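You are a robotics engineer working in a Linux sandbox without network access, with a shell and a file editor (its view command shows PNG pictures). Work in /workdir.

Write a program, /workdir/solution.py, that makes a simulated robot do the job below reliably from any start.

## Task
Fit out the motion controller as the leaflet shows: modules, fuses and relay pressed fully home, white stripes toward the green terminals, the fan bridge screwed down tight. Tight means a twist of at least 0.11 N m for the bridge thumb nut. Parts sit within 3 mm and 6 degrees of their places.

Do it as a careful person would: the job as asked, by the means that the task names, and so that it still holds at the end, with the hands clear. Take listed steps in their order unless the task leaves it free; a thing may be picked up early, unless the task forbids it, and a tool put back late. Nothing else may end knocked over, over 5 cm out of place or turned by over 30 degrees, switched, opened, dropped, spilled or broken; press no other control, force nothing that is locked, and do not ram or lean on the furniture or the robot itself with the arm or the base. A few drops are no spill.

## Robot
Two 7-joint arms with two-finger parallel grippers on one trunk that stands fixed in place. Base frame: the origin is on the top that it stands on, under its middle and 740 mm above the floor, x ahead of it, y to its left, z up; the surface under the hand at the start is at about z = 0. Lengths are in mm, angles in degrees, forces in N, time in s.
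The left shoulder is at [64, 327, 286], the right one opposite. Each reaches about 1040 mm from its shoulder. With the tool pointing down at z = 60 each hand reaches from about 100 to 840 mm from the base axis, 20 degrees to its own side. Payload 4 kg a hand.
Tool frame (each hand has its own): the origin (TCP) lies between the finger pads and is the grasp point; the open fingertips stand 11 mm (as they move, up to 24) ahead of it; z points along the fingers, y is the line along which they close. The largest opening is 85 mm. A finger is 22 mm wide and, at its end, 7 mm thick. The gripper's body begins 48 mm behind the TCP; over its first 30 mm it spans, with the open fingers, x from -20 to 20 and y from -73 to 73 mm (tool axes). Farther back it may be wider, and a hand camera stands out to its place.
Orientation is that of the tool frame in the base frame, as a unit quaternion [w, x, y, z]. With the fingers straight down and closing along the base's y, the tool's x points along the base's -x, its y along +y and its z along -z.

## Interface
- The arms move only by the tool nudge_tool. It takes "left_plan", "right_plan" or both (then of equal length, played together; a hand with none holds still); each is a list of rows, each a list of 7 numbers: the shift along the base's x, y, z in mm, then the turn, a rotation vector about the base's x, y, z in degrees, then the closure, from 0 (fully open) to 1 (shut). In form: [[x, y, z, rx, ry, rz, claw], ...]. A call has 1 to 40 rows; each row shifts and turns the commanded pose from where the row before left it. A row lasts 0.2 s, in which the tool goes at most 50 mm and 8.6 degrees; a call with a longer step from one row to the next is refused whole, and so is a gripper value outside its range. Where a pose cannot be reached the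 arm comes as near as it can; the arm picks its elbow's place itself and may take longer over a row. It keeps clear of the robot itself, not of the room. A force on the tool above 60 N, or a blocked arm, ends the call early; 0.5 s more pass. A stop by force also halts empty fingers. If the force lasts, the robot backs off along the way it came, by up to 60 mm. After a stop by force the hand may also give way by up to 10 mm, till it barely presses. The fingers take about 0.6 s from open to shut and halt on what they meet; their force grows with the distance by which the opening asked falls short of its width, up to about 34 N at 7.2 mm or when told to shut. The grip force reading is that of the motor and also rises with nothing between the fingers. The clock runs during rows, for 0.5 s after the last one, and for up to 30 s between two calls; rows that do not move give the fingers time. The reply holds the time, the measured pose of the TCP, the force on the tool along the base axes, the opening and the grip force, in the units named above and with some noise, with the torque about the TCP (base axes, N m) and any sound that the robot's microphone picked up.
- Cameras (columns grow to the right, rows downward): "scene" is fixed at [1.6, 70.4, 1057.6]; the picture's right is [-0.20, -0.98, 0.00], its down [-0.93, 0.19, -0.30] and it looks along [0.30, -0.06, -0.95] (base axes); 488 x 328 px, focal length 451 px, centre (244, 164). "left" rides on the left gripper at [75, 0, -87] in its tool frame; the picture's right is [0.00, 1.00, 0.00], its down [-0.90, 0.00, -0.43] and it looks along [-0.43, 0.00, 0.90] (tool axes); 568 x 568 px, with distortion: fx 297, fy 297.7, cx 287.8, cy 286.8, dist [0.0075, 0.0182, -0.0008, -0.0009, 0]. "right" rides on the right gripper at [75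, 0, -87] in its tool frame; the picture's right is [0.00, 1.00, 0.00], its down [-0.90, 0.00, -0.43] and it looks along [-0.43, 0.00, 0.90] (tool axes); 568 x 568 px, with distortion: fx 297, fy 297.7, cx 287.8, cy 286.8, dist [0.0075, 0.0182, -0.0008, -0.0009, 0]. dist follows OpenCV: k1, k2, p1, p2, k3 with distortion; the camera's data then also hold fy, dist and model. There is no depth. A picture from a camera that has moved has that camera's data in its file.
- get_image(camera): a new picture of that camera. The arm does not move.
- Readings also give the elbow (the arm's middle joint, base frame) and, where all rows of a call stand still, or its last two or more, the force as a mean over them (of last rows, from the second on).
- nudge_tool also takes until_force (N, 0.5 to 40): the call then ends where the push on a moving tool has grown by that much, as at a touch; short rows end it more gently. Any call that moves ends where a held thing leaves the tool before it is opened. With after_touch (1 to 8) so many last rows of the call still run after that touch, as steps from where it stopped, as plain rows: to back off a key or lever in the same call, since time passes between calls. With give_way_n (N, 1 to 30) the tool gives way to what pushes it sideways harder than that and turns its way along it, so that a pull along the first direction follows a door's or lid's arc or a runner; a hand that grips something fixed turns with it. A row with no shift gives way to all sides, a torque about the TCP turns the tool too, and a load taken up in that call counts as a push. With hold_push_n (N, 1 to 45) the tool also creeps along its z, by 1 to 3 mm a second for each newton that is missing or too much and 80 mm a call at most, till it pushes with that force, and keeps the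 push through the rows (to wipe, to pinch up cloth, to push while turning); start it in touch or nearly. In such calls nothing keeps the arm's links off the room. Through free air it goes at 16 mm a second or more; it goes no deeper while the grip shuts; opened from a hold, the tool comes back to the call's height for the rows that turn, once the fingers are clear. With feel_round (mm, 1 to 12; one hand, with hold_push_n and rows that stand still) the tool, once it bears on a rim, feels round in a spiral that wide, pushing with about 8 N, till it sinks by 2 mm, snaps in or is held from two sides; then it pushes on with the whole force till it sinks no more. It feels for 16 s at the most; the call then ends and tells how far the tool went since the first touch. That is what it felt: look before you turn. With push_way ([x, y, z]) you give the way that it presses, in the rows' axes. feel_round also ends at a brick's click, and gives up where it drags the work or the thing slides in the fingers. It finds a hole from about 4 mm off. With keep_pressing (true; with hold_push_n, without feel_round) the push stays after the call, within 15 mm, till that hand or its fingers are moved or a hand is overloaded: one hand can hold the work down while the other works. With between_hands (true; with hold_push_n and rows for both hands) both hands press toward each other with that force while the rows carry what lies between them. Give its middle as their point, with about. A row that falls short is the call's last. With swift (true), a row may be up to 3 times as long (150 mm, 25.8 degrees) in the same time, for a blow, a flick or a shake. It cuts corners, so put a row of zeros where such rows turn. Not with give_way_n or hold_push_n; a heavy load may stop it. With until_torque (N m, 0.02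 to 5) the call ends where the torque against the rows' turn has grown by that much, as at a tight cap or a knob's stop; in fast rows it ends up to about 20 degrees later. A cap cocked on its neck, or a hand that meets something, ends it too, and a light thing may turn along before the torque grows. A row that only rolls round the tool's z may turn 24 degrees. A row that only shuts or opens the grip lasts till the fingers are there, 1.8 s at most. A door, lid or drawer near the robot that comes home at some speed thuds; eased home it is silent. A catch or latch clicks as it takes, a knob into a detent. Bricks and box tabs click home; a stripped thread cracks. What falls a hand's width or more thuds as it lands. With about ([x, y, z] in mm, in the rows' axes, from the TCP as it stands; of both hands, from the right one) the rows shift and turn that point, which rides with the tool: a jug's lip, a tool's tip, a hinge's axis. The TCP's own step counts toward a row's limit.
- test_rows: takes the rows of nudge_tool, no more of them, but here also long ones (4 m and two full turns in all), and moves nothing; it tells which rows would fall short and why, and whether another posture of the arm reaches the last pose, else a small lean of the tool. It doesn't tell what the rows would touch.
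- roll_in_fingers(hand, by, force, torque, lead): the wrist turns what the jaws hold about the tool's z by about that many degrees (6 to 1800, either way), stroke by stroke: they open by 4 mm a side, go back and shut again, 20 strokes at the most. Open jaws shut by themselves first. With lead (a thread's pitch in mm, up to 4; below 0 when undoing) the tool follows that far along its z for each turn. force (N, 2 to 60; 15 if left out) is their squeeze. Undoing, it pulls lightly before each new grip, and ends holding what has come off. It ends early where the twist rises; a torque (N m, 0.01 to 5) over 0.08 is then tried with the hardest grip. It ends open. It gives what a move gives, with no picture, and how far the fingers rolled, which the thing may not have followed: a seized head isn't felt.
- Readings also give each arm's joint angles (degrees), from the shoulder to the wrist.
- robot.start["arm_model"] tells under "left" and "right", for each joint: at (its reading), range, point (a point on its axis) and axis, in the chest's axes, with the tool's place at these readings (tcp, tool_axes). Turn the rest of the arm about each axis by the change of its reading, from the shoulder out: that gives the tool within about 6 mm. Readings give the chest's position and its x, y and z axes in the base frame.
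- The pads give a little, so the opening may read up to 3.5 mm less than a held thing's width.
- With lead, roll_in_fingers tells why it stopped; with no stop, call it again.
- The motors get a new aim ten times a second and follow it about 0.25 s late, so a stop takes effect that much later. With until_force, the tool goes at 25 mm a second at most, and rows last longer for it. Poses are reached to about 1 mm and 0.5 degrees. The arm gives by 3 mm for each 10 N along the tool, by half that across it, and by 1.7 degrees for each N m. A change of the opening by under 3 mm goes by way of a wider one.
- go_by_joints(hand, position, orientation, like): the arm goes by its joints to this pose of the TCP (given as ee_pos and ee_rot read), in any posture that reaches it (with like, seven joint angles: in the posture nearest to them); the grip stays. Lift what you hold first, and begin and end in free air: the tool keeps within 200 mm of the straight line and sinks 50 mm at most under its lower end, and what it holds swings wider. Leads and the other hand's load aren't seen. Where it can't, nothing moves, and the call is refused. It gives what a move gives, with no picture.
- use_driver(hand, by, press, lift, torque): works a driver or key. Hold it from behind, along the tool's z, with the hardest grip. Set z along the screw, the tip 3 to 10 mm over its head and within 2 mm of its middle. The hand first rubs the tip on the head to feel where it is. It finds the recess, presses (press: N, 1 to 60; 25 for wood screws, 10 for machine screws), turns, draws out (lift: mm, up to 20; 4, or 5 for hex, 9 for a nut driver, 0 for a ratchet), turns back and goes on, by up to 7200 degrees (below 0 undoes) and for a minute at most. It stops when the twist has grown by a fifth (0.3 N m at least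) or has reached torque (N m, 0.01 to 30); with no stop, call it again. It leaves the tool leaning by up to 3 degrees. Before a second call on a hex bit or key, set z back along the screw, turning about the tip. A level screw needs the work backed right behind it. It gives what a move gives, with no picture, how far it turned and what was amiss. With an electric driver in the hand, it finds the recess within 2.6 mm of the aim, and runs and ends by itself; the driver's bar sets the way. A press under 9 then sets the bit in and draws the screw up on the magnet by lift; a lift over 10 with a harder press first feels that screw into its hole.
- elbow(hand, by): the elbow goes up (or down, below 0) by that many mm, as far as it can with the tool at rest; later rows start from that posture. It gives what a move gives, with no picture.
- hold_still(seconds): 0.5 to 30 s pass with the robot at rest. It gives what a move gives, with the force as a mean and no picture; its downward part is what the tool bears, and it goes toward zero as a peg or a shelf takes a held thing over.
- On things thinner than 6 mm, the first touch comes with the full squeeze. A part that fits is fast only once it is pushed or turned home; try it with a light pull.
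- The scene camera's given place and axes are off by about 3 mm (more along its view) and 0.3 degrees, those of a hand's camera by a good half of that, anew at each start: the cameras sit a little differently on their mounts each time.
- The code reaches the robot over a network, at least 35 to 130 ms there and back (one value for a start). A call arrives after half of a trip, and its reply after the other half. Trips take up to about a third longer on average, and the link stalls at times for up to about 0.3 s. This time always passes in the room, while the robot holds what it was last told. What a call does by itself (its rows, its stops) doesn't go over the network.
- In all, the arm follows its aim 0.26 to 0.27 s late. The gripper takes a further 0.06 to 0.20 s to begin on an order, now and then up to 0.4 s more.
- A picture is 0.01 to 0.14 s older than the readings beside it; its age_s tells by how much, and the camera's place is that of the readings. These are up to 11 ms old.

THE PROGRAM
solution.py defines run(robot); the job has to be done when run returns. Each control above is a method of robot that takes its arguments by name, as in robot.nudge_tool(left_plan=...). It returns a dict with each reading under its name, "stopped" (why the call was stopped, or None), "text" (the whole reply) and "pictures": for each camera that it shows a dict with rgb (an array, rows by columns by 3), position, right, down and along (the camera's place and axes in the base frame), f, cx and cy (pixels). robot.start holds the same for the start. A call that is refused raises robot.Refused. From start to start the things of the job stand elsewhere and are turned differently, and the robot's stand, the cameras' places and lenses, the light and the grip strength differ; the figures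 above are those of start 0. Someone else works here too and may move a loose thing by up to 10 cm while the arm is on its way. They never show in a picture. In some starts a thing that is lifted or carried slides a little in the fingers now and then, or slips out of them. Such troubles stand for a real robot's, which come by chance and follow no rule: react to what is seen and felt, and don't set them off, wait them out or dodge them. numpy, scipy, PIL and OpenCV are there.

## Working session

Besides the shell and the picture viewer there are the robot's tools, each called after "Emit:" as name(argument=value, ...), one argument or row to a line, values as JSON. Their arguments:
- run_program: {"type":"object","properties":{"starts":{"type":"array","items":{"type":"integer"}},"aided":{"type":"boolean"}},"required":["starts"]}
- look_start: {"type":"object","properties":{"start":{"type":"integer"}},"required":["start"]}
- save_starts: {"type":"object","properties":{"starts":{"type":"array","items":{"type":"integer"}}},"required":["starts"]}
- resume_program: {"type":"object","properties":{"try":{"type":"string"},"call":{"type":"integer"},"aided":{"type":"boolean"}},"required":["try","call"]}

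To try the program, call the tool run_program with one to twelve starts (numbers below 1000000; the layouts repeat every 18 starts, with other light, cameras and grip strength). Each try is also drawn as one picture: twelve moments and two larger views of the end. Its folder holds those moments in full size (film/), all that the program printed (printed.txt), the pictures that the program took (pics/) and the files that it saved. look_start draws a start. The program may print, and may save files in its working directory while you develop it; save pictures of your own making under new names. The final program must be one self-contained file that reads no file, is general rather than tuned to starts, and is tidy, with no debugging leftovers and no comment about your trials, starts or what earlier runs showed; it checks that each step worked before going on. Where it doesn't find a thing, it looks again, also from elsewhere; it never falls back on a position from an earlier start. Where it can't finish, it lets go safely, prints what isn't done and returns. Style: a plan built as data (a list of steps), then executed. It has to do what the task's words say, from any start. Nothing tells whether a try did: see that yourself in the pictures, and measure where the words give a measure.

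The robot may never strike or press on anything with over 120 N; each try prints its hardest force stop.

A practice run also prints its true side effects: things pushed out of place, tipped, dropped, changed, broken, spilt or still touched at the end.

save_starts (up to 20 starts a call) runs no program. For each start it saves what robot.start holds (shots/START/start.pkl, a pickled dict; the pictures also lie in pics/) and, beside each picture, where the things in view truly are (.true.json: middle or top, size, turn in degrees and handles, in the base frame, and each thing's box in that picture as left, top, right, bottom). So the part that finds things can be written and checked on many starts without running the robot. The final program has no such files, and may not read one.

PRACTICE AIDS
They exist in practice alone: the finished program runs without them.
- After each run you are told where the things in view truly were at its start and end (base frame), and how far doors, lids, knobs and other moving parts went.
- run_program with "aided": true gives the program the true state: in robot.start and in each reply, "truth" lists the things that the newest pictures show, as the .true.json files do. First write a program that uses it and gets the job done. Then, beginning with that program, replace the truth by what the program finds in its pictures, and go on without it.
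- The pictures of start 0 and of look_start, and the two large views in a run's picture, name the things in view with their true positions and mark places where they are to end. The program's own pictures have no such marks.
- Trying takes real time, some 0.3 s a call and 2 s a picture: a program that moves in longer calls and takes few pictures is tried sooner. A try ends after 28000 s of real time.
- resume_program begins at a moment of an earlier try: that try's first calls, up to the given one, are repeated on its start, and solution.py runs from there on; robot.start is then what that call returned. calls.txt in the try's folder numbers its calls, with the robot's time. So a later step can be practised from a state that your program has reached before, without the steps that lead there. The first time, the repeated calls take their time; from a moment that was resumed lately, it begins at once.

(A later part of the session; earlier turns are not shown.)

```bash
cd /workdir; cat src/e_finding.py src/f_world.py
```

```text
# ---------------------------------------------------------------- finding things by their colours

GROUND = {"wood": 1.0, "shadow": 0.3, "black": 0.01, "white": 0.01, "green": 0.003}
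GRID_STEP = 3.0
GRID = np.stack(np.meshgrid(np.arange(30, 700, GRID_STEP), np.arange(-780, 780, GRID_STEP), [0], indexing="ij"), -1)[:, :, 0]


def cell_of(point):
    return tuple(np.clip(np.rint((point - GRID[0, 0])[:2] / GRID_STEP).astype(int), 0, np.subtract(GRID.shape[:2], 1)))


def tones(rgb):
    """Warmth beside a neutral grey, magenta and brightness of colours."""
    red, green, blue = np.moveaxis(np.log(rgb + np.float32(0.02)), -1, 0)
    return (red - blue) / 2 - 0.12, (red + blue) / 2 - green, np.log(rgb.mean(-1) + 0.02)


def likeness(tone, paint):
    """The density of a paint's colours at the given tones."""
    colour, *spreads = PAINTS[paint]
    usual = [float(value) for value in tones(np.array(colour))]
    warm, magenta, bright = (a - b for a, b in zip(tone, usual))
    along = unit(np.array([usual[0] + 0.02, usual[1]])).tolist()
    offsets = warm * along[0] + magenta * along[1], magenta * along[0] - warm * along[1], bright
    return (1 + sum((a / b) ** 2 for a, b in zip(offsets, spreads)) / 9) ** -6 / float(15 * np.prod(spreads))


class Evidence:
    """For a window of a picture: how much better each paint explains a pixel than the table and the known things do."""

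    def __init__(self, view, window, paints, known, coarse=1):
        self.view, self.window, self.coarse = view, window, coarse
        self.nearness = cut(view.hidden, window).astype(np.float32)
        labels = np.full(self.nearness.shape, -1)
        for shape, T in known:
            own = view.window(carry(T, shape.corners), 1) or (0, 0, 0, 0)
            own = (*np.maximum(own[:2], window[:2]), *np.minimum(own[2:], window[2:]))
            if own[0] < own[2] and own[1] < own[3]:
                faces, nearness = view.draw(shape, T, own, 1)
                part = np.subtract(own, window[:2] * 2)
                front = nearness > cut(self.nearness, part)
                cut(self.nearness, part)[front] = nearness[front]
                cut(labels, part)[front] = shape.paints[shape.shades[faces[front] - 1]]
        labels, self.nearness = labels[::coarse, ::coarse], self.nearness[::coarse, ::coarse]
        self.tone = tones(smooth(view.crop(window), 0.4 * coarse)[::coarse, ::coarse])
        ground = 0.002 + sum(share * likeness(self.tone, paint) for paint, share in GROUND.items())
        for paint in np.unique(labels[labels >= 0]):
            near = cv2.dilate((labels == paint).astype(np.uint8), np.ones((5, 5) if coarse == 1 else (3, 3), np.uint8))
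            ground = ground + near * likeness(self.tone, PAINT_NAMES[paint])
        self.slots = np.zeros(len(PAINTS), int)
        self.slots[paints] = np.arange(len(paints))
        self.maps = np.dstack([np.log(np.minimum(likeness(self.tone, PAINT_NAMES[paint]) / ground + 0.1, 15)) for paint in paints])
        self.labelled = labels >= 0

    def cells(self, points):
        """Row and column for points in the camera's frame, and whether they are in plain sight."""
        pixels = np.rint((self.view.camera.project(points) - np.float32(self.window[:2])) / self.coarse).astype(int)
        cols, rows = np.clip(pixels[..., 0], 0, self.maps.shape[1] - 1), np.clip(pixels[..., 1], 0, self.maps.shape[0] - 1)
        inside = (cols == pixels[..., 0]) & (rows == pixels[..., 1]) & (points[..., 2] > 20)
        return rows, cols, inside & (self.nearness[rows, cols] * (points[..., 2] - 5) < 1)

    def score(self, kind, axes, centres):
        """For each pose (axes and centre): the evidence summed over the area seen, and that area."""
        eye = self.view.eye
        sights = np.einsum("pji,pj->pi", axes, eye[:3, 3] - centres)
        points, paints, areas = (column[np.argmax(sights @ kind.SIGHTS.T, 1)] for column in kind.looks)
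        points = points @ np.float32(axes.transpose(0, 2, 1) @ eye[:3, :3]) + np.float32(carry(inv(eye), centres))[:, None]
        rows, cols, seen = self.cells(points)
        return np.array([np.mean(self.maps[rows, cols, self.slots[paints]] * seen, 1), seen.mean(1)]) * areas

    def stray(self, kind, T):
        """The area of the kind's own paint round the shape, as a share of the shape's area."""
        faces = self.view.draw(kind.shape, T, self.window, 1)[0][::self.coarse, ::self.coarse]
        distance = cv2.distanceTransform((faces == 0).astype(np.uint8), cv2.DIST_L2, 3)
        ring = (distance > 1.5) & (distance < 3 + 0.4 * np.sqrt(np.sum(faces > 0)))
        return np.sum(self.maps[..., self.slots[PAINT_NAMES.index(kind.paint)]][ring] > 1) / (np.sum(faces > 0) + 10)


def paint_maps(views, paints, known):
    """For each paint, the mean evidence over the table's grid at the height where the views agree best."""
    levels = (5, 14, 24)
    sums = np.zeros((len(levels), *GRID.shape[:2], len(paints) + 1), np.float32)
    for view in views:
        evidence = Evidence(view, view.whole, [PAINT_NAMES.index(paint) for paint in paints], known, 2)
        maps = np.dstack([evidence.maps, np.ones(evidence.maps.shape[:2], np.float32)])
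        for k, level in enumerate(levels):
            points = np.float32(carry(inv(view.eye), GRID + level * Z))
            ahead = np.abs(points[..., :2]).max(2) < points[..., 2]
            rows, cols, seen = evidence.cells(points[ahead])
            sums[k][ahead] += maps[rows, cols] * (seen * 300 ** 2 / np.sum(points[ahead] ** 2, 1))[:, None]
    return dict(zip(paints, np.moveaxis(np.maximum(sums[..., :-1] / (sums[..., -1:] + 0.2), 0).max(0), 2, 0)))


def morph(mask, operation, size):
    return cv2.morphologyEx(mask.astype(np.uint8), operation, np.ones((2 * int(size / GRID_STEP / 2) + 1,) * 2, np.uint8)) > 0


def footprint(shape, T, margin):
    outline = cv2.convexHull(np.int32((carry(T, shape.corners) - GRID[0, 0])[:, 1::-1] / GRID_STEP + 0.5))
    return morph(cv2.fillConvexPoly(np.zeros(GRID.shape[:2], np.uint8), outline, 1), cv2.MORPH_DILATE, 2 * margin)


class Table:
    """What the views tell of the table: where it is bare, where parts may lie, and how high the other things on it are."""

    def __init__(self, views):
        seen, bare, wood = np.zeros((3, *GRID.shape[:2]), bool)
        for view in views:
            sees = view.sees(GRID, 2)
            cols, rows = np.rint(view.project(GRID[sees])).astype(int).T
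            tone = tones(smooth(view.crop(view.whole), 1.5)[rows, cols])
            like = {paint: likeness(tone, paint) for paint in ("wood", "shadow", "white", "grey")}
            seen |= sees
            bare[sees] |= like["wood"] + like["shadow"] > 1 + like["white"] + like["grey"]
            wood[sees] |= like["wood"] > 2 * like["shadow"] + 10
        outline = cv2.convexHull(np.argwhere(morph(wood, cv2.MORPH_OPEN, 40))[:, ::-1].astype(np.int32))
        self.top = (cv2.fillConvexPoly(np.zeros(seen.shape, np.uint8), outline, 1) > 0) & seen
        self.covered, self.seen = ~morph(bare, cv2.MORPH_OPEN, 15), seen

    def explain(self, shape, T):
        self.covered &= ~footprint(shape, T, 8)

    @property
    def bulky(self):
        return morph(self.covered, cv2.MORPH_OPEN, 66)

    def heights(self):
        """Bulky things are taken for leaflets that slope up away from the robot, the others to be as high as a hand is wide."""
        heights, bulky = np.zeros(GRID.shape[:2], np.float32), self.bulky
        for row in range(1, len(heights)):
            heights[row] = np.clip(heights[row - 1] + 1.8 * GRID_STEP, 12, 280) * bulky[row]
        others = morph(self.covered & ~morph(bulky, cv2.MORPH_DILATE, 12) & self.seen, cv2.MORPH_OPEN, 22)
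        return np.maximum(heights, 100 * morph(others, cv2.MORPH_DILATE, 40))


def peaks(field, kind, count):
    """The places on the table where a thing of that size would cover most of the field."""
    sigma = min(kind.shape.radius / 3.5, 30) / GRID_STEP
    field = smooth(np.ascontiguousarray(field), sigma)
    if not kind.flat:
        field = field - 0.8 * smooth(field, 3 * sigma)
    tops = np.argwhere((field == cv2.dilate(field, np.ones((2 * int(2 * sigma) + 1,) * 2, np.uint8))) & (field > 0.08))
    return [GRID[tuple(top)] for top in sorted(tops, key=lambda top: -field[tuple(top)])[:count]]


@dataclass(eq=False)
class Match:
    """A pose of a kind, with the mean evidence of its colours and the area (mm² per view) over which they are seen."""

    kind: Kind
    pose: np.ndarray
    quality: float
    area: float

    @property
    def score(self):
        return self.quality * self.area

    @property
    def centre(self):
        return carry(self.pose, self.kind.shape.centre)


def evidence_round(views, kind, place, known, limit=4):
    """The evidence round a place in the views that show it best."""
    reach = kind.shape.radius * 1.25 + 14
    ball = place + reach * sphere(40) * (1, 1, min(1, 35 / reach))
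    worth = {view: np.mean(view.sees(place + 0.6 * (ball - place))) / np.linalg.norm(view.eye[:3, 3] - place) for view in views}
    best = [view for view in sorted(views, key=worth.get, reverse=True)[:limit] if worth[view] > 0.4 * max(worth.values())]
    near = [(shape, T) for shape, T in known if np.linalg.norm(carry(T, shape.centre) - place) < shape.radius + reach + 40]
    windows = [(view, view.window(ball, 3)) for view in best]
    return [Evidence(view, window, np.unique(kind.shape.paints), near, 1 if reach < 60 else 2) for view, window in windows if window]


def judge(evidences, kind, T):
    score, area = sum(evidence.score(kind, T[None, :3, :3], carry(T, [kind.shape.centre])) for evidence in evidences)[:, 0]
    stray = np.median([evidence.stray(kind, T) for evidence in evidences])
    quality = score / (area + 10) - 2.5 * stray
    return Match(kind, T, quality, area / len(evidences))


def search(evidences, kind, place, floor, tries, keep):
    """Climbs from many random poses near a place to the few different ones with the most evidence."""
    shape, random = kind.shape, np.random.default_rng(0)
    rests = random.choice([np.eye(4)] + kind.rests, tries)[:, :3, :3]
    axes = Rotation.from_rotvec(random.uniform(-np.pi, np.pi, (tries, 1)) * Z).as_matrix() @ rests
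    if shape.radius < 50:
        axes[:tries // 4] = Rotation.random(tries // 4, random_state=0).as_matrix()
    hull = shape.corners[ConvexHull(shape.corners).vertices] - shape.centre
    centres = place + random.normal(0, shape.radius / 7, (tries, 3))
    centres[:, 2] = floor * random.integers(2, size=tries) - np.min(axes[:, 2] @ hull.T, 1)
    centres[::3, 2] = centres[::3, 2] if kind.flat else np.maximum(centres[::3, 2], place[2])
    scores = sum(evidence.score(kind, axes, centres)[0] for evidence in evidences)
    for stage, stride in enumerate((1, 0.8, 0.6, 0.4, 0.25, 0.15, 0.08)):
        for _ in range(2 + 2 * stage):
            steps = random.normal(0, stride, (len(axes), 6)) * ([1.5 + shape.radius / 10] * 3 + [0.25 - shape.radius / 1000] * 3)
            steps *= (1, 1, 0, 0, 0, 1) if kind.flat else random.random(steps.shape) < 0.55
            new_axes, new_centres = Rotation.from_rotvec(steps[:, 3:]).as_matrix() @ axes, centres + steps[:, :3]
            new_centres[:, 2] = np.maximum(new_centres[:, 2], -np.min(new_axes[:, 2] @ hull.T, 1))
            new_scores = sum(evidence.score(kind, new_axes, new_centres)[0] for evidence in evidences)
            better = new_scores > scores
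            axes[better], centres[better], scores[better] = new_axes[better], new_centres[better], new_scores[better]
        order = np.argsort(-scores)
        axes, centres, scores = axes[order], centres[order], scores[order]
        repeats = np.tril(turns_between(kind, axes, axes) < 25, -1).sum(1)
        order = np.sort(np.argsort(np.arange(len(axes)) + len(axes) * 0.15 * repeats)[:max(len(axes) // 2, 16)])
        axes, centres, scores = axes[order], centres[order], scores[order]
    fresh = ~np.tril(turns_between(kind, axes, axes) < 25, -1).any(1)
    return [pose(centre - R @ shape.centre, R) for R, centre in zip(axes[fresh][:keep], centres[fresh])]


def turns_between(kind, first, second):
    """The angles between two sets of axes, but for turns in which the kind looks alike."""
    if kind.symmetry == ROUND:
        cosines = first[:, :, 2] @ second[:, :, 2].T
    else:
        twins = [(second @ T[:3, :3]).reshape(-1, 9) for T in kind.twins(np.eye(4))]
        cosines = (np.max([first.reshape(-1, 9) @ twin.T for twin in twins], 0) - 1) / 2
    return np.degrees(np.arccos(np.clip(cosines, -1, 1)))


def find(views, wanted, known, chance):
    """The best matches that don't overlap, for a list of kinds in which a kind may come more than once."""
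    fields, matches, found = paint_maps(views, list({kind.paint for kind in wanted}), known), [], []
    for kind in dict.fromkeys(wanted):
        rivals = sum(other.paint in (kind.paint, {"blue": "navy", "navy": "blue"}.get(kind.paint)) for other in wanted)
        for place in peaks(fields[kind.paint] * chance, kind, rivals + 2):
            evidences = evidence_round(views, kind, place + 12 * Z, known)
            if evidences:
                matches.append(judge(evidences, kind, search(evidences, kind, place, 8, 160, 1)[0]))
    for match in sorted(matches, key=lambda match: -match.score * chance[cell_of(match.centre)]):
        apart = all(np.linalg.norm((match.centre - other.centre)[:2]) > 0.7 * min(match.kind.shape.radius, other.kind.shape.radius)
                    for other in found)
        lacking = sum(other.kind is match.kind for other in found) < wanted.count(match.kind)
        if apart and lacking and match.quality * chance[cell_of(match.centre)] > 0.25:
            found.append(match)
    return found


def mismatches(views, shape, poses):
    """How badly each of the poses explains the views, as a share of the least."""
    errors = np.zeros(len(poses))
    for view in views:
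        window = view.window(np.vstack([carry(T, shape.corners) for T in poses]), 7)
        sketches = [Sketch(view, shape, T, 0.5, window) for T in poses] if window else []
        if sketches and all(sketch.window for sketch in sketches):
            inside, free = np.max([sketch.inside for sketch in sketches], 0), np.min([sketch.free for sketch in sketches], 0)
            behind = fill_in(sketches[0].image, (inside < 0.03) * free)
            sizes = [np.sum(sketch.colour(behind, strict=True) ** 2, 2) for sketch in sketches]
            errors += [np.sum(np.log1p(size / 0.06 ** 2) * free * (inside >= 0.03)) for size in sizes]
    return (errors + 1) / (errors.min() + 1)


def agreement(views, shape, T):
    """How well the edges of the drawn shape agree with those in the views, from 0 to 1."""
    sums = np.zeros(3)
    for sketch in (Sketch(view, shape, T, 0.8) for view in views):
        if sketch.window:
            sketch.colour(strict=True)
            mask = (sketch.free * (sketch.inside > 0.05))[..., None]
            seen, drawn = (np.dstack(np.gradient(np.sqrt(np.abs(image)), axis=(0, 1))) * mask for image in (sketch.image, sketch.drawn))
            sums += np.sum(seen * drawn), np.sum(seen ** 2), np.sum(drawn ** 2)
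    return sums[0] / (np.sqrt(sums[1] * sums[2]) + 1e-3)


def present(evidences, kind, T):
    """Whether the thing is seen at that pose: by its colours or, where it gleams or mirrors, by its edges."""
    quality = judge(evidences, kind, T).quality
    return quality > 0.9 or agreement([evidence.view for evidence in evidences], kind.shape, T) > 0.7 - 0.15 * quality


def facing(views, kind, T):
    """Of the turns about z that leave the outline as it is, the one whose stripe or print agrees with the views."""
    poses = [T @ turn(Z, degrees) for degrees in range(0, 360 // kind.symmetry, 90 if kind.name == "relay" else 180)]
    return poses[np.argmin(mismatches(views, kind.shape, poses))]


def locate_flat(views, kind, T, known):
    """The exact pose of a tray or the board, from a rough one."""
    views = [evidence.view.behind(known) for evidence in evidence_round(views, kind, carry(T, kind.shape.centre), [], 4)]
    T = refine(views, [kind.shape], kind.settled(T, 0), FLAT, softens=(6, 5, 5, 4, 4, 3, 3, 2))
    return refine(views, [kind.shape], facing(views, kind, T), FLAT, softens=(2, 1.5, 1, 0.6))


def locate(views, kind, believed, known, ground):
    """The exact pose of a part near the believed one, or None. It rests on the ground, unless it clearly leans or stands higher."""
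    shape, small, place = kind.shape, kind.shape.radius < 50, carry(believed, kind.shape.centre)
    evidences = evidence_round(views, kind, place, known, 3)
    if not evidences:
        return None
    views = [evidence.view for evidence in evidences]
    guesses = [judge(evidences, kind, T) for T in search(evidences, kind, place, float(ground.under(place)), 600, 6 if small else 1)]
    best = max(guesses, key=lambda guess: guess.score)
    worth, ring, tried = max(best.score, best.area, 1), sphere(60) * (1, 1, 0), []
    uneven = np.ptp(ground.under(best.centre + (shape.radius + 4) * ring)) > 1

    def consider(T, spread, doubt):
        for other, other_spread, _ in tried:
            alike = turns_between(kind, T[None, :3, :3], other[None, :3, :3]) < 15
            near = np.abs(carry(T, shape.centre) - carry(other, shape.centre)) < (3, 3, 2 if spread is FLAT else 4)
            if alike and near.all() and other_spread is spread:
                return
        tried.append((refine(views, [shape], T, spread, softens=(1.5, 1.2, 1, 0.8, 0.6, 0.6), strict=True), spread, doubt))

    consider(kind.settled(believed, carry(believed, shape.corners)[:, 2].min()), LEVEL, 0.06 if uneven else 0.2)
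    flips = [kind.flipped(best.pose, axis) for axis in (X, Y) if small]
    for T in [guess.pose for guess in guesses if guess.score >= best.score - 0.45 * worth] + flips + [believed]:
        for level in np.unique(ground.under(carry(T, shape.centre) + 3 * ring)) if small else []:
            consider(kind.settled(T, level), FLAT, 0)
        if uneven or T is best.pose:
            consider(kind.settled(T, carry(T, shape.corners)[:, 2].min()), LEVEL, 0.06 if uneven else 0.2)
            consider(T, LOOSE, 0.12 if uneven else 0.32)
    poses, spreads, doubts = zip(*tried)
    scores = np.array([judge(evidences, kind, T).score for T in poses])
    winner = np.argmin(mismatches(views, shape, poses) - 0.5 * scores / worth + doubts)
    T = refine(views, [shape], poses[winner], spreads[winner], softens=(2, 1.5, 1, 0.8), strict=True)
    T = refine(views, [shape], facing(views, kind, T), spreads[winner], softens=(0.8, 0.6, 0.5, 0.5))
    return kind.plain(T) if present(evidences, kind, T) else None


def bar_colour(views, bar, T):
    """Whether the bar printed beside a driver's socket is red or purple."""
    sketches = [sketch for sketch in (Sketch(view, bar, T) for view in views) if sketch.window]
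    total = np.zeros(3)
    for sketch in sketches:
        sketch.colour()
        total += (sketch.cover * sketch.free[..., None]).sum((0, 1)) * (sketch.paints == PAINT_NAMES.index("purple")) @ sketch.colours
    return "red" if total[0] > 1.7 * total[2] else "purple"


# ---------------------------------------------------------------- what stands where

WALL_X = 680
ROBOT_BODY = Shape(block("black", 110, 90, 0, 1100, (5, 0)), *[disc("black", 130, 0, 420, (60, y)) for y in (-330, 330)])


@dataclass(eq=False)
class Thing:
    kind: Kind
    pose: np.ndarray
    driven: bool = False  # felt or heard to go home
    fitted: bool = False  # seen to be home as well
    mishaps: int = 0  # since it was last put down as planned
    misses: list = field(default_factory=list)  # (hand, tool pose) at the ends of legs that came to nothing

    @property
    def centre(self):
        return carry(self.pose, self.kind.shape.centre)


class World:
    """The things that have been found, and the table under them."""

    def __init__(self, table=None):
        self.things, self.table = [], table

    @property
    def board(self):
        return self.things[0] if self.things else None

    @property
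    def loose(self):
        return [thing for thing in self.things if not thing.kind.flat and not thing.fitted]

    def shapes(self, but=None):
        return [(thing.kind.shape, thing.pose) for thing in self.things if thing is not but]

    def blockers(self, but):
        """What may stand between a camera and that thing."""
        return [(thing.kind.shape, thing.pose) for thing in self.things if not (thing is but or thing.kind.flat)] + self.on_board()[:1]

    def beside(self, thing):
        return [other for other in self.loose if other is not thing and other.kind.shape.radius < 50
                and np.linalg.norm(other.centre - thing.centre) < 55]

    def take_in(self, views, names):
        """Adds those of the named things that the views show and that aren't known yet."""
        known = [thing.kind.name for thing in self.things]
        wanted = [KINDS[name] for name in dict.fromkeys(names) for _ in range(names.count(name) - known.count(name))]
        for match in find(views, wanted, self.shapes(), self.chance()) if wanted else []:
            kind, T = match.kind, match.pose
            if kind.flat:
                T = locate_flat(views, kind, T, [(thing.kind.shape, thing.pose) for thing in self.loose])
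            elif kind.shape.radius > 50:
                best = [evidence.view for evidence in evidence_round(views, kind, match.centre, [], 3)]
                T = refine(best, [kind.shape], T, softens=(6, 5, 5, 4, 4, 3, 3, 2, 1))
            self.add(Thing(kind, T))

    def add(self, thing):
        self.things.append(thing)
        self.table.explain(thing.kind.shape, thing.pose)

    def on_board(self):
        return [(STUDS, self.board.pose)] + [(thing.kind.shape, thing.pose) for thing in self.things if thing.fitted]

    def move_board(self, T):
        change = T @ inv(self.board.pose)
        for thing in self.things:
            if thing.fitted or thing is self.board:
                thing.pose = change @ thing.pose

    def chance(self):
        """How likely each place on the table is to hold something that belongs to the job."""
        if self.board is None:
            return self.table.top * (GRID[..., 0] < 500)
        near = np.clip((750 - np.linalg.norm(GRID - self.board.centre, axis=2)) / 300, 0.05, 1)
        return near * self.table.top * np.where(self.table.bulky, 0 if self.furnished else 0.25, 1)

    @property
    def furnished(self):
        return sum(thing.kind.flat for thing in self.things) == 3

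    def ground(self):
        """What parts may lie on."""
        relief = Relief()
        for thing in self.things:
            if thing.kind.flat or thing.fitted:
                relief.add(thing.kind.shape, thing.pose)
        return relief

    def relief(self, but=None):
        relief = Relief()
        if self.table:
            step = int(GRID_STEP)
            heights = self.table.heights().repeat(step, 0).repeat(step, 1)
            row, col = (GRID[0, 0, :2] - Relief.CORNER).astype(int) - 1
            relief.heights[row:row + heights.shape[0], col:col + heights.shape[1]] = heights
        relief.heights[WALL_X - Relief.CORNER[0]:] = 2000
        for shape, T in [(ROBOT_BODY, np.eye(4))] + self.shapes(but) + (self.on_board() if self.board else []):
            relief.add(shape, T)
        return relief

    def free_spots(self, thing, count=6):
        """Bare places with room round them where the thing may be put down, the handiest first."""
        bare = self.table.top & ~morph(self.table.covered, cv2.MORPH_OPEN, 12) & (self.relief(thing).grown(2).under(GRID) == 0)
        room = cv2.distanceTransform(np.pad(bare, 1).astype(np.uint8), cv2.DIST_L2, 5)[1:-1, 1:-1] * GRID_STEP
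        way = np.linalg.norm(GRID - thing.centre, axis=2) + np.linalg.norm(GRID - self.board.centre, axis=2)
        worth = np.minimum(room, 100) - 0.06 * way - 0.25 * np.maximum(np.abs(GRID[..., 0] - 350) - 70, 0)
        worth[room < thing.kind.shape.radius + 16] = -np.inf
        spots = []
        while len(spots) < count and np.isfinite(worth.max()):
            spots.append(GRID[np.unravel_index(worth.argmax(), worth.shape)])
            worth[np.linalg.norm(GRID - spots[-1], axis=2) < 70] = -np.inf
        return spots
```

```bash
cd /workdir; cat src/g_routes.py src/h_hands.py
```

```text
# ---------------------------------------------------------------- grasps, and routes from where a part lies to its seat

PAD_HALF_WIDTH, STEEPEST, LIFT = 11, 68, 90


def surface(shape, step=0.8):
    """Points on the four-cornered faces of a shape, with their normals and the areas that they stand for."""
    points, normals, areas = [], [], []
    for face, normal in zip(shape.faces, shape.normals):
        if len(face) == 4:
            sides = shape.corners[face[[1, 3]]] - shape.corners[face[0]]
            lengths = np.linalg.norm(sides, axis=1)
            shares = np.array(list(itertools.product(*[(np.arange(n) + 0.5) / n for n in np.ceil(lengths / step)])))
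            points += list(shape.corners[face[0]] + shares @ sides)
            normals += [normal] * len(shares)
            areas += [lengths.prod() / len(shares)] * len(shares)
    return np.array(points), np.array(normals), np.array(areas)


class Grasps:
    """Ways to pinch a kind of thing, the best first: tool poses in its frame. Those of a family have the same axes."""

    def __init__(self, kind, from_above):
        shape, rows = kind.shape, []
        points, normals, areas = surface(shape)
        lines = [(turn(Z, 90), 0)] + [(turn(Z, 0), 3)] * (kind.symmetry != ROUND) + [(turn(X, 90), 10)] * (kind.tips is None)
        for family, ((line, extra), lean) in enumerate(itertools.product(lines, (0,) if from_above else range(0, 360, 10))):
            axes = (line @ turn(Y, lean) @ DOWN)[:3, :3]
            faces = np.abs(normals @ axes[:, 1]) > 0.3
            across, aside, deep = ((points[faces] - shape.centre) @ axes).T
            depths = np.arange(deep.min() + 3, min(deep.max() + 2, deep.min() + 30))
            depths = np.array([shape.centre[2] - kind.tips]) if from_above else depths
            for offset in (0,) if from_above else range(-15, 16, 3):
                margins = np.minimum(PAD_HALF_WIDTH - np.abs(across - offset), depths[:, None] - deep)
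                halves = np.max(np.abs(aside) * (margins > -1.2), 1)
                patches = np.minimum(*[((margins > 0.5) & (side * aside > halves[:, None] - 0.35)) @ areas[faces] for side in (-1, 1)])
                for depth, half, patch in zip(depths, halves, patches):
                    span = 2 * (half if from_above else np.abs(aside).max())
                    if patch > 3.5 and span < FULL_OPENING - 8:
                        tool = pose(shape.centre, axes) @ shift(offset, 0, depth - tip_reach(2 * half))
                        cost = extra + 70 / np.sqrt(patch) + 0.02 * offset ** 2
                        rows += [(cost, 2 * family + k, tool * (sign, sign, 1, 1), 2 * half, span) for k, sign in enumerate((1, -1))]
        rows.sort(key=lambda row: row[0])
        self.costs, self.families, self.tools, self.widths, self.spans = (np.array(column) for column in zip(*rows))
        self.reaches = np.array([tip_reach(width) for width in self.widths])

    def fingertips(self, chosen, play):
        """Points on what the ends of the fingers sweep as they close from that far off the part, in the tool frame."""
        across, out, back = np.array([(x, y, z) for x in np.linspace(-1, 1, 7) for y in np.linspace(0, 1, 4)
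                                      for z in (0, 6, 12) if z == 0 or abs(x) == 1]).T
        inner, outer = self.widths[chosen, None] / 2, self.spans[chosen, None] / 2 + play + 7.5
        finger = np.broadcast_arrays(across * PAD_HALF_WIDTH, inner + out * (outer - inner), self.reaches[chosen, None] - back)
        return np.concatenate([np.stack(finger, 2) * (1, side, 1) for side in (-1, 1)], 1)


grasps_for = cache(Grasps)


def raised(T, height):
    """A tool pose taken up by so much, square to the line along which the fingers close."""
    return shift(*height * unit(Z - T[:3, 1] * T[2, 1])) @ T


@dataclass
class Leg:
    """One hand carries a part from its start to a target."""

    cost: float
    hand: "Hand"
    start: np.ndarray
    target: np.ndarray
    grasp: np.ndarray  # the tool's pose in the part's frame
    widths: tuple  # the least and the most that the fingers may read when they hold it
    opening: float
    last: bool = False  # the target is the part's seat


class Router:
    """Plans how a part gets to its seat: at once, or by way of being put down in handier poses."""

    def __init__(self, world, hands, thing, seat):
        self.hands, self.thing, self.kind, self.seat = hands, thing, thing.kind, seat
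        self.relief, self.spots, self.strains = world.relief(thing), world.free_spots(thing), {}
        self.room = self.play = None

    def first_leg(self, numbers_of_stops):
        """Tries routes with wide margins first, then with narrow ones; failing these, only gets the part into the open."""
        for way, margin in itertools.product((numbers_of_stops, (None,)), (2, 1)):
            self.room, self.play = Room(self.relief, margin), 2 * margin
            for stops in way:
                leg = self.fetch() if stops is None else self.route(self.thing.pose, stops)
                if leg:
                    return leg
        return None

    def fetch(self):
        """A leg to a free spot with any pinch from above that fits, however the part turns between the fingers."""
        T, pinches = self.thing.pose, []
        points, middle = carry(T, self.kind.shape.corners), carry(T, self.kind.balance_point)
        low, high = points[:, 2].min(), points[:, 2].max()
        levels = np.arange(low + 0.8, high - 2, max(1, (high - low) / 5))
        for yaw, lean, offset, level in itertools.product(range(0, 360, 15), (0, -15, 15), (0, -5, 5, -10, 10), levels):
            frame = shift(*middle[:2], level) @ turn(Z, yaw) @ turn(Y, lean) @ DOWN
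            sides = carry(inv(frame), points)[:, 1]
            width = np.ptp(sides)
            tool = frame @ shift(offset, sides.min() + width / 2, -tip_reach(width))
            if width < FULL_OPENING - 10 and np.isfinite(self.room.cost(tool, width)):
                cost = self.room.cost(tool, width + 2 * self.play) + abs(offset) + 0.15 * abs(lean) + width + 2 * level
                pinches += [(cost, tool, width)] * bool(np.isfinite(cost))
        legs = [Leg(cost + self.strain(hand, tool), hand, T, T, inv(T) @ tool, (1, width + 2.5), width + 2 * self.play)
                for cost, tool, width in sorted(pinches, key=lambda pinch: pinch[0])[:80] for hand in self.hands]
        for leg in sorted((leg for leg in legs if np.isfinite(leg.cost)), key=lambda leg: leg.cost)[:10]:
            for spot, yaw in itertools.product(self.spots, (0, 45, -45, 90, -90)):
                leg.target = self.kind.stood(turn(Z, yaw) @ T, spot)
                tool = leg.target @ leg.grasp
                if self.room.cost(tool, leg.opening) + self.strain(leg.hand, tool) < 50:
                    return leg
        return None

    def route(self, T, stops):
        """The first leg, with the cost of all, of a route with so many stops on the table."""
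        grasps = grasps_for(self.kind, stops == 0 and self.kind.tips is not None)
        starts = self.kind.twins(T)
        picks = np.array([self.costs(grasps, start, 0.4, np.ones(len(grasps.costs), bool)) for start in starts])
        cheapest = picks.min(0) + grasps.costs

        def leg_to(target, extra=0):
            costs = cheapest + self.costs(grasps, target, 0.4 if stops else 2, np.isfinite(cheapest).any(0)) + extra
            hand, k = np.unravel_index(costs.argmin(), costs.shape)
            return Leg(costs[hand, k], self.hands[hand], starts[picks[:, hand, k].argmin()], target,
                       grasps.tools[k], (max(grasps.widths[k] - 4.5, 0.7), grasps.widths[k] + 2.5),
                       grasps.spans[k] + 2 * self.play, stops == 0)

        if np.isinf(cheapest).all():
            return None
        if stops == 0:
            legs = [leg_to(target) for target in self.kind.twins(self.seat)]
        else:
            legs = self.legs_with_stop(leg_to, stops)
        return min((leg for leg in legs if np.isfinite(leg.cost)), key=lambda leg: leg.cost, default=None)

    def legs_with_stop(self, leg_to, stops):
        legs, fair = [], 70 * (stops + 1)
        for spot in self.spots:
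            places = [shift(*spot) @ turn(Z, yaw) for yaw in range(0, 360, 30)]
            ways = [(leg_to(place @ release, extra), place @ rest) for rest, release, extra in self.releases(stops) for place in places]
            ways = sorted((way for way in ways if np.isfinite(way[0].cost)), key=lambda way: way[0].cost)
            for leg, rest in ways[:8 if stops == 1 else 2]:
                onward = self.route(rest, stops - 1)
                if onward:
                    legs.append(replace(leg, cost=leg.cost + onward.cost))
            if any(leg.cost < fair for leg in legs):
                break
            fair += 15
        return legs

    def releases(self, stops):
        """Rests from which the seat may be reached in time, poses from which the part drops into them, and their cost."""
        for rest in self.kind.rests:
            tilt, steadiness = angle(rest[:3, 2], Z), self.kind.steadiness(rest)
            if rest is self.kind.rests[0] or (steadiness > 10 and tilt < 115 * (stops - 1)):
                yield rest, rest, 100 / steadiness
                for axis in (X, -X, Y, -Y) if tilt < 1 and steadiness > 25 else ():
                    yield rest, self.kind.stood(turn(axis, 12) @ rest, np.zeros(3)), 15

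    def costs(self, grasps, T, margin, among):
        """For each hand and grasp, the cost of holding the part at that pose; infinite where it can't be done."""
        costs = np.full((len(self.hands), len(among)), np.inf)
        chosen = np.flatnonzero(among & (grasps.tools[:, :3, 2] @ T[2, :3] < -np.cos(np.radians(STEEPEST))))
        tools = T @ grasps.tools[chosen]
        tips = grasps.fingertips(chosen, self.play) @ tools[:, :3, :3].transpose(0, 2, 1) + tools[:, None, :3, 3]
        chosen = chosen[self.room.tight.clearance(tips) > margin] if len(chosen) else chosen
        for family in np.unique(grasps.families[chosen]):
            members = chosen[grasps.families[chosen] == family]
            tool = T @ grasps.tools[members[0]]
            cost = self.room.cost(tool, grasps.spans[members[0]] + 2 * self.play) + 0.15 * angle(tool[:3, 2], -Z)
            if np.isfinite(cost):
                costs[:, members] = [[cost + self.strain(hand, tool)] for hand in self.hands]
        return costs

    def strain(self, hand, tool):
        key = hand.name, np.rint(tool[:3] * (10, 10, 10, 0.1)).astype(int).tobytes()
        if key not in self.strains:
            missed = sum(other is hand and np.all(np.less(gap(tool, T), (15, 15))) for other, T in self.thing.misses)
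            self.strains[key] = hand.strain([raised(tool, LIFT), tool]) + 25 * missed + 3 * hand.parked
        return self.strains[key]


# ---------------------------------------------------------------- the hands

STILL = [0.0] * 6
RANDOM = np.random.default_rng(0)


class Hand:
    """One arm with its gripper and camera: its latest readings and its moves."""

    def __init__(self, robot, name):
        self.robot, self.name, self.side = robot, name, 1 if name == "left" else -1
        self.arm = Arm(robot.start["arm_model"][name], robot.start["chest position"])
        self.camera = Camera(robot.start["pictures"][name])
        self.claw, self.parked, self.snapped, self.stopped, self.text = 0.0, False, False, None, ""
        self.park = np.array([300, 560 * self.side, 320])
        self.read(robot.start)
        self.aim = self.tool

    def read(self, reply):
        w, *xyz = reply[self.name + "_ee_rot"]
        self.tool = pose(reply[self.name + "_ee_pos"], Rotation.from_quat([*xyz, w]).as_matrix())
        self.joints, self.width = np.array(reply[self.name + "_joint angles"]), reply[self.name + "_width"]

    def call(self, control, aim=None, **arguments):
        """Gives an order after which the tool is to be at aim, or wherever it comes to."""
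        reply = control(**{name: value for name, value in arguments.items() if value is not None})
        self.read(reply)
        self.stopped, self.text = reply["stopped"], reply["text"]
        self.snapped |= "snap" in self.text
        self.aim = self.tool if self.stopped or aim is None else aim
        if self.stopped and ("left the tool" in self.stopped or "blocked" in self.stopped or "60" in self.stopped):
            raise Failed(self.stopped)

    def nudge(self, rows, aim=None, **options):
        plan = [[*map(float, row), self.claw] for row in rows]
        self.call(self.robot.nudge_tool, aim, **{self.name + "_plan": plan}, **options)

    def move(self, T, step=45, touch=None):
        """Goes straight to a pose, by so much a row. With touch, it ends where it meets that force."""
        way, twist = T[:3, 3] - self.aim[:3, 3], rotvec(T[:3, :3] @ self.aim[:3, :3].T)
        count = min(int(max(np.linalg.norm(way) / step, np.linalg.norm(twist) / 8)) + 1, 39)
        self.nudge([np.r_[way, twist] / count] * count + [STILL], T, until_force=touch)

    def set_opening(self, opening):
        """Takes effect with the next rows."""
        self.claw = float(np.clip(1 - opening / FULL_OPENING, 0, 1))

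    def grip(self, opening):
        self.set_opening(opening)
        self.nudge([STILL], self.aim)

    def push_down(self, force, rows=(STILL,) * 7, feel=None):
        """Pushes straight down during the rows; with feel, it feels round so widely for a hole."""
        self.nudge(rows, hold_push_n=force, push_way=[0, 0, -1], feel_round=feel)

    def roll(self, degrees, lead, torque):
        """Screws what is between the fingers onward and leaves them open. Tells whether the twist has reached the torque."""
        self.call(self.robot.roll_in_fingers, hand=self.name, by=degrees, lead=lead, force=15, torque=torque)
        self.set_opening(self.width)
        return "torque asked for" in self.text

    def look(self):
        rgb = self.robot.get_image(camera=self.name)["pictures"][self.name]["rgb"]
        return View(self.camera, rgb, self.tool).behind([(hand_shape(self.width), self.tool)])

    def strain(self, course):
        """The least strain of a course; infinite if it comes near to where the other hand is parked."""
        ends = carry(course[-1], [(0, 0, 0), (0, 0, -self.arm.hand)])
        other = self.park * (1, -1, 1) + [(0, 0, 0), (0, 0, self.arm.hand)]
        return self.arm.course(course)[1].min() if np.linalg.norm(ends[:, None] - other, axis=2).min() > 260 else np.inf

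    def clear_between(self, start, end, room, load):
        """Whether the hand stays clear of things, and near to the straight line, as its joints turn from start to end."""
        path = [self.arm.forward(joints)[0] for joints in np.linspace(start, end, 20)]
        places = np.array(path)[:, :3, 3]
        stray = np.linalg.norm(places[:, None] - np.linspace(places[0], places[-1]), axis=2).min(1).max()
        if stray > 190 or places[:, 2].min() < places[[0, -1], 2].min() - 45:
            return False
        least = min(20, room.headroom(path[0], load) - 3, room.headroom(path[-1], load) - 3)
        return all(room.headroom(T, load) > least for T in path)

    def turn_joints(self, T, posture):
        """Goes to a pose by the joints; tells whether the robot took the order."""
        x, y, z, w = Rotation.from_matrix(T[:3, :3]).as_quat()
        try:
            self.call(self.robot.go_by_joints, T, hand=self.name, position=T[:3, 3].tolist(), orientation=[w, x, y, z],
                      like=posture.tolist())
        except self.robot.Refused:
            return False
        self.parked = False
        return True

    def detour(self, postures, room, load):
        """Goes to some posture from which the way to one of these is clear."""
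        for spread in np.linspace(0.3, 1.5, 50):
            for posture in postures:
                via = (self.joints + posture) / 2 + RANDOM.normal(0, spread, 7) * (20, 20, 10, 20, 10, 10, 10)
                T = self.arm.forward(via)[0]
                fit = np.all(np.abs(via) < self.arm.limits[:, 1] - 10) and room.headroom(T, load) > 50 and self.strain([T]) < 60
                if fit and all(self.clear_between(*ends, room, load) for ends in ((self.joints, via), (via, posture))):
                    if self.turn_joints(T, via):
                        return

    def travel(self, courses, room, load):
        """Goes to the start of the best of the (cost, poses), in a posture that suits all its poses. Returns these."""
        lack = 45 - room.headroom(self.aim, load)
        if lack > 3:
            self.move(shift(z=min(lack, 100)) @ self.aim)
        ways = []
        for cost, course in courses:
            postures, strains = self.arm.course(course)
            costs = cost + strains + 0.15 * np.abs(postures - self.joints).max(1)
            ways += [(costs[k], postures[k], course) for k in np.argsort(costs)[:10] if np.isfinite(costs[k])]
        ways = sorted(ways, key=lambda way: way[0])[:30]
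        for detours in range(3):
            if detours:
                self.detour([posture for _, posture, _ in ways[:8:2]], room, load)
            for _, posture, course in ways:
                if self.clear_between(self.joints, posture, room, load) and self.turn_joints(course[0], posture):
                    return course
        raise Failed("the arm found no way there")
```

```bash
cd /workdir; cat src/i_looking.py src/j_handling.py
```

```text
# ---------------------------------------------------------------- getting about and looking

LOOKOUTS = ((380, 430, 70), (380, 230, 70), (360, 0, 70), (300, -100, -10), (290, 120, -30), (330, 420, -70))  # x, y, yaw
BOARD_SIGHTS = ((80, 25), (170, -10), (-90, 5), (0, -15))  # yaw and lean of the tool
CLOSE_SIGHTS = np.array([(25, 70, 70), (-45, 0, 65), (25, -70, 70)])  # where the part is in the tool frame
NO_LOAD = np.zeros((1, 3))


class Scout:
    """The two hands, of which one works while the other is parked, and what they have seen."""

    def __init__(self, robot):
        self.hands, self.world = [Hand(robot, name) for name in HANDS], World()
        self.surveys, self.driver_colours = 0, None

    def park(self, hand):
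        if not hand.parked:
            with contextlib.suppress(Failed):
                courses = [(0, [shift(*hand.park) @ turn(Z, yaw) @ DOWN]) for yaw in range(0, 360, 30)]
                hand.travel(courses, Room(self.world.relief()), NO_LOAD)
                hand.parked = True

    def go(self, hand, courses):
        """Parks the other hand, opens this one and takes it to the start of the best of the (cost, poses). Returns these."""
        self.park(self.hands[hand is self.hands[0]])
        if hand.claw:
            hand.grip(FULL_OPENING)
        return hand.travel(courses, Room(self.world.relief()), NO_LOAD)

    def look_from(self, hand, choices):
        """A view for each list of (cost, poses) that the hand can get to."""
        views = []
        for courses in choices:
            with contextlib.suppress(Failed):
                self.go(hand, courses)
                views.append(hand.look())
        return views

    def overview(self, hand):
        """Views of the hand's side of the table, each time from somewhat different places."""
        choices = []
        for lookout in LOOKOUTS:
            x, y, yaw = lookout + RANDOM.uniform(-30, 30, 3) * (self.surveys > 0)
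            choices.append([(abs(more), [shift(x, hand.side * y, 240) @ turn(Z, hand.side * yaw + more) @ DOWN]) for more in (0, 25, -25)])
        views = self.look_from(hand, choices)
        if views and not self.surveys:
            hand.camera.balance([view.rgb for view in views])
        return views

    def board_views(self, hand):
        middle = shift(*self.world.board.pose[:2, 3], 20)
        room, choices = Room(self.world.relief()), []
        for yaw, lean in BOARD_SIGHTS:
            courses = []
            for more, other in itertools.product(range(-60, 61, 20), (lean, 0, -lean)):
                T = middle @ turn(Z, hand.side * yaw + more) @ turn(Y, other) @ DOWN @ shift(-35, 0, -105)
                lack = max(25 - room.headroom(T), 0)
                courses.append((abs(more) + 3 * abs(other - lean) + lack, [shift(z=lack) @ T]))
            choices.append(courses)
        return [view.behind(self.world.on_board()) for view in self.look_from(hand, choices)]

    def survey(self, parts):
        """Looks the table over with both hands, and finds the board, the trays and those of the parts that aren't fitted."""
        views = [view for hand in self.hands for view in self.overview(hand)]
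        self.surveys += 1
        old, world = self.world, World(Table(views))
        world.take_in(views, ["controller"])
        if world.board is None:
            raise Failed("the controller is not to be seen")
        for thing in old.things:
            if thing.fitted:
                world.add(replace(thing, pose=world.board.pose @ inv(old.board.pose) @ thing.pose))
        for name in ("module tray", "fan bridge", "fan tray"):
            world.take_in(views, [name])
        self.world = world
        near = [view for hand in self.hands[::-1] for view in self.board_views(hand)]
        if self.driver_colours is None:
            world.move_board(calibrate(near, MARKS, world.board.pose))
            judge_blur(near, TERMINALS[::2], world.board.pose)
            self.driver_colours = [bar_colour(near, bar, world.board.pose) for bar in COLOUR_BARS]
        else:
            world.move_board(refine(near, MARKS, world.board.pose, FLAT, softens=(3, 2, 2, 1.2, 0.6, 0.6)))
        world.take_in(views + near, parts(self.driver_colours))
        for tray in world.things[1:]:
            if tray.kind.flat:
                tray.pose = locate_flat(views, tray.kind, tray.pose, [(thing.kind.shape, thing.pose) for thing in world.loose])

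    def views_of(self, thing, distance):
        """Three views of where a part should be, by the hand that gets there more easily; after a mishap from other sides."""
        room, place, choices = Room(self.world.relief()), thing.centre, {hand: [] for hand in self.hands}
        sights = CLOSE_SIGHTS * distance
        for hand, lean, yaw in itertools.product(self.hands, (0, 20, -20), range(0, 360, 30)):
            outward = unit((place - hand.arm.shoulder) * (1, 1, 0))
            frame = shift(*place) @ turn(np.cross(Z, outward), lean) @ turn(Z, yaw) @ DOWN
            way = [frame @ shift(*-point) for ends in zip(sights, sights[1:]) for point in np.linspace(*ends, 6)]
            lack = max(22 - min(room.headroom(T) for T in way), 0)
            cost = abs(lean) + 0.7 * lack + RANDOM.uniform(0, 30) * bool(thing.mishaps)
            choices[hand] += [(cost, [shift(z=lack) @ frame @ shift(*-sight) for sight in sights])] * bool(lack < 200)
        ease = {hand: min((cost + hand.strain(poses) for cost, poses in choices[hand]), default=np.inf) for hand in self.hands}
        hand, views = min(self.hands, key=lambda hand: ease[hand] + 12 * hand.parked), []
        for T in self.go(hand, choices[hand]):
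            if views:
                hand.move(T)
            views.append(hand.look())
        return views

    def relocate(self, views, thing):
        """Corrects a part's pose; tells whether the views show it."""
        world = self.world
        T = locate([view.behind(world.blockers(thing)) for view in views], thing.kind, thing.pose, world.shapes(thing), world.ground())
        thing.pose = thing.pose if T is None else T
        return T is not None

    def inspect(self, thing):
        """Finds the exact pose of a part, and of those beside it. If it isn't there, it looks round from higher up."""
        world, close = self.world, 1.8 if thing.kind.shape.radius > 50 else 1
        for _ in range(3):
            views = self.views_of(thing, close)
            if self.relocate(views, thing):
                for other in world.beside(thing):
                    self.relocate(views, other)
                return
            thing.mishaps += 1
            views += self.views_of(thing, 2.3)
            nearby = find(views, [thing.kind], world.shapes(thing), world.chance())
            if not nearby:
                break
            thing.pose = nearby[0].pose
        raise Lost("it is not where it was")

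    def seen_at(self, view, thing, T, spread):
        """The pose of a thing that should be at T, or None if the view doesn't show it there."""
        kind = thing.kind
        view = view.behind(self.world.on_board() if kind.flat else self.world.blockers(thing))
        T = refine([view], MARKS if kind.flat else [kind.shape], T, spread, softens=(2, 1.2, 1.2, 0.6, 0.6))
        evidences = evidence_round([view], kind, carry(T, kind.shape.centre), [] if kind.flat else self.world.shapes(thing))
        return T if evidences and present(evidences, kind, T) else None

    def follow_board(self, view):
        """Keeps up with small shifts of the board."""
        board = self.world.board
        T = self.seen_at(view, board, board.pose, (0.7, 0.7, 0.001, 0.001, 0.001, 0.4))
        if T is None or np.any(np.greater(gap(T, board.pose), (4, 2))):
            raise Lost("the board is not where it was")
        self.world.move_board(T)


# ---------------------------------------------------------------- handling parts

@dataclass
class Hold:
    """A part in a hand."""

    thing: Thing
    leg: Leg
    inside: np.ndarray  # the part's pose in the tool frame

    @property
    def hand(self):
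        return self.leg.hand

    @property
    def pose(self):
        return self.hand.tool @ self.inside

    @property
    def firm(self):
        return self.hand.claw == 1 and self.leg.widths[0] < self.hand.width < self.leg.widths[1]

    def tool_for(self, T):
        return T @ inv(self.inside)

    def above(self, T):
        return self.pose[2, 3] - T[2, 3]

    def lower(self, T, touch):
        """Goes straight down till the part touches, at the latest somewhat under the height of T."""
        self.hand.move(shift(z=-self.above(T) - 0.45 * touch) @ self.hand.aim, step=3, touch=touch)


def press(hold, seat):
    """Presses a module, relay or fuse into its socket."""
    hand = hold.hand
    hand.snapped = False
    hold.lower(seat, 12)
    if not hand.snapped and hold.above(seat) > 3:
        hand.push_down(18, feel=3)
    if hold.above(seat) < 4:
        hand.push_down(14, [STILL] * 4)
    if not hand.snapped and hold.above(seat) < 4:
        hand.push_down(28)
    if not hand.snapped and hold.above(seat) > 1:
        raise Failed("it did not snap into its socket")


def slide(hold, seat, short=0):
    """Slides a part down its studs to so far short of its seat, feeling round wherever it catches."""
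    for _ in range(4):
        hold.lower(seat, 4)
        if hold.above(seat) < short + 1.3:
            return
        hold.hand.push_down(9, feel=3)
    raise Failed("it did not slide down")


def screw(hold, seat):
    """Puts a thumb nut on its thread and turns it tight."""
    slide(hold, seat, THREAD_LENGTH + 1)
    if not any(hold.hand.roll(1300, THREAD_PITCH, NUT_TORQUE) for _ in range(3)):
        raise Failed("it did not get tight")


class Fitter(Scout):
    """Picks parts up, turns them over where need be, and brings them home."""

    def pick(self, thing, leg):
        """Shuts a hand on a part, after a last look."""
        hand, tool = leg.hand, leg.start @ leg.grasp
        self.go(hand, [(0, [raised(tool, LIFT), tool])])
        start = self.seen_at(hand.look(), thing, leg.start, (0.5, 0.5, 0.001, 0.001, 0.001, 1.5))
        if start is None or np.any(np.greater(gap(start, leg.start), (2.5, 8))):
            raise Failed("it is not where it was")
        tool = start @ leg.grasp
        hand.grip(leg.opening)
        hand.move(raised(tool, 35))
        try:
            hand.move(tool, step=4, touch=4)
            if gap(hand.tool, tool)[0] > (2 if hand.stopped else 4):
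                raise Failed("the fingers met something" if hand.stopped else "the arm fell short of it")
            hand.grip(0)
            hold = Hold(thing, replace(leg, start=start), inv(hand.tool) @ start)
            hold.inside = shift(y=-(hold.inside @ leg.grasp)[1, 3]) @ hold.inside
            if not hold.firm:
                raise Failed(f"the fingers shut to {hand.width:.0f} mm, which doesn't fit the part")
        except Failed:
            self.withdraw(leg)
            raise
        return hold

    def withdraw(self, leg):
        leg.hand.grip(leg.opening)
        leg.hand.move(raised(leg.hand.aim, 65), step=15)

    def bring(self, hold, T, height):
        """Lifts the part and takes it to that height over a pose."""
        hand, tool = hold.hand, hold.tool_for(T)
        hold.thing.driven = False
        hand.move(raised(hand.aim, 10), step=5, touch=5)
        if hand.stopped:
            raise Failed("it is stuck")
        hand.move(raised(hand.aim, 70), step=20)
        load = carry(hold.inside, hold.thing.kind.shape.corners)
        hand.travel([(0, [raised(tool, LIFT), tool])], Room(self.world.relief(hold.thing)), load)
        if not hold.firm:
            raise Failed("it slipped out of the fingers")
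        hand.move(raised(tool, max(height, 45)), step=20)
        if height < 45:
            hand.move(raised(tool, height), step=5, touch=5)
        if hand.stopped and gap(hand.tool, tool)[0] > 7:
            raise Failed("something is in the way")

    def look_in_hand(self, hold):
        """Corrects the part's pose in the hand, freely if it is seen to have slid. Returns the view."""
        hand, shape = hold.hand, hold.thing.kind.shape
        view, spreads = hand.look(), ((0.4, 0.3, 0.3, 0.4, 0.6, 0.6), (4, 0.4, 4, 0.6, 1.5, 0.8))
        poses = [refine([view], [shape], hold.pose, spread, hand.tool, strict=True) for spread in spreads]
        hold.inside = inv(hand.tool) @ poses[np.argmin(mismatches([view], shape, poses) + (0, 0.12))]
        return view.behind([(shape, hold.pose)])

    def put_down(self, hold, T):
        self.bring(hold, T, 8)
        hold.hand.move(raised(hold.tool_for(T), -3), step=3, touch=2.5)

    def line_up(self, hold, step):
        """Takes the part to just over its socket or studs. Returns its seat."""
        board, hand, height = self.world.board, hold.hand, step.entry - step.seat
        local = inv(board.pose) @ hold.leg.target
        self.bring(hold, hold.leg.target, height + 12)
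        self.follow_board(self.look_in_hand(hold))
        tool = hold.tool_for(board.pose @ local)
        if np.any(np.greater(gap(tool, board.pose @ local @ hold.leg.grasp), (6, 14))):
            raise Failed("it has slid too far in the fingers")
        hand.move(shift(z=height + 4) @ tool)
        return board.pose @ local

    def carry_out(self, thing, leg, step):
        """One leg of the part's route. After a mishap the part goes back where it lay, unless it is in its place."""
        hold = self.pick(thing, leg)
        try:
            if leg.last:
                step.means(hold, leg.target if step.entered(self.world.board, thing.pose) else self.line_up(hold, step))
                thing.driven = True
            else:
                self.put_down(hold, leg.target)
                thing.mishaps = 0
        except Failed:
            if hold.firm and not step.entered(self.world.board, hold.pose):
                with contextlib.suppress(Failed):
                    self.put_down(hold, hold.leg.start)
            raise
        finally:
            thing.pose = hold.pose
            if not step.entered(self.world.board, hold.pose):
                thing.pose = thing.kind.settled(hold.pose, float(self.world.ground().under(thing.centre)))
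            self.withdraw(leg)

    def check(self, hand, thing, step):
        """Looks whether the part that the hand has just left is home."""
        hand.grip(FULL_OPENING)
        view, board = hand.look(), self.world.board
        self.follow_board(view.behind([(thing.kind.shape, thing.pose)]))
        seat = min(thing.kind.twins(step.seat_on(board)), key=lambda T: gap(T, thing.pose)[1])
        T = self.seen_at(view, thing, seat, (0.15, 0.15, 3, 1, 1, 1))
        if T is None or not step.home(board, T):
            raise Failed("it is not seen to be home")
        thing.pose, thing.fitted = seat, True

    def choose(self, step):
        """The part for a step: one that is in its place already, else the one that promises least trouble."""
        board = self.world.board
        things = [thing for thing in self.world.loose if thing.kind.name == step.part]
        if not things:
            raise Lost("it is not to be seen")
        return min(things, key=lambda thing: np.linalg.norm(thing.centre - step.seat_on(board)[:3, 3]) + 60 * thing.mishaps
                   + 2 * angle(thing.kind.plain(thing.pose)[:3, 2], Z) - 1000 * step.entered(board, thing.pose))

    def next_leg(self, thing, step):
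        """The part to move next, and how: the one for the step or, if no hand can get at it, one beside it."""
        world, kind = self.world, thing.kind
        tilts = np.array([angle(T[:3, 2], Z) for T in (np.eye(4), *kind.rests)]) - angle(thing.pose[:3, 2], Z)
        if step.entered(world.board, thing.pose):
            stops = (0,)
        elif np.abs(tilts).min() < 4 or kind.shape.radius > 50:
            stops = (0, 1, 2, 3) if thing.mishaps < 4 else ()
        else:
            stops = (1, 0, 2, 3) if thing.mishaps < 4 else ()
        for part in (thing, *world.beside(thing)):
            leg = Router(world, self.hands, part, step.seat_on(world.board)).first_leg(stops if part is thing else ())
            if leg:
                return part, leg
        thing.mishaps += 1
        raise Failed("no hand can get hold of it where it lies")

    def advance(self, step):
        """Takes a part one leg further. Tells whether the step is done."""
        thing, board = self.choose(step), self.world.board
        self.inspect(thing)
        if thing.driven and step.home(board, thing.pose):
            thing.pose, thing.fitted = step.seat_on(board), True
            return True
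        thing, leg = self.next_leg(thing, step)
        try:
            self.carry_out(thing, leg, step)
        except Failed:
            thing.mishaps += 1
            thing.misses += [(leg.hand, T @ leg.grasp) for T in (leg.start, leg.target)]
            raise
        if leg.last:
            self.check(leg.hand, thing, step)
        return leg.last
```

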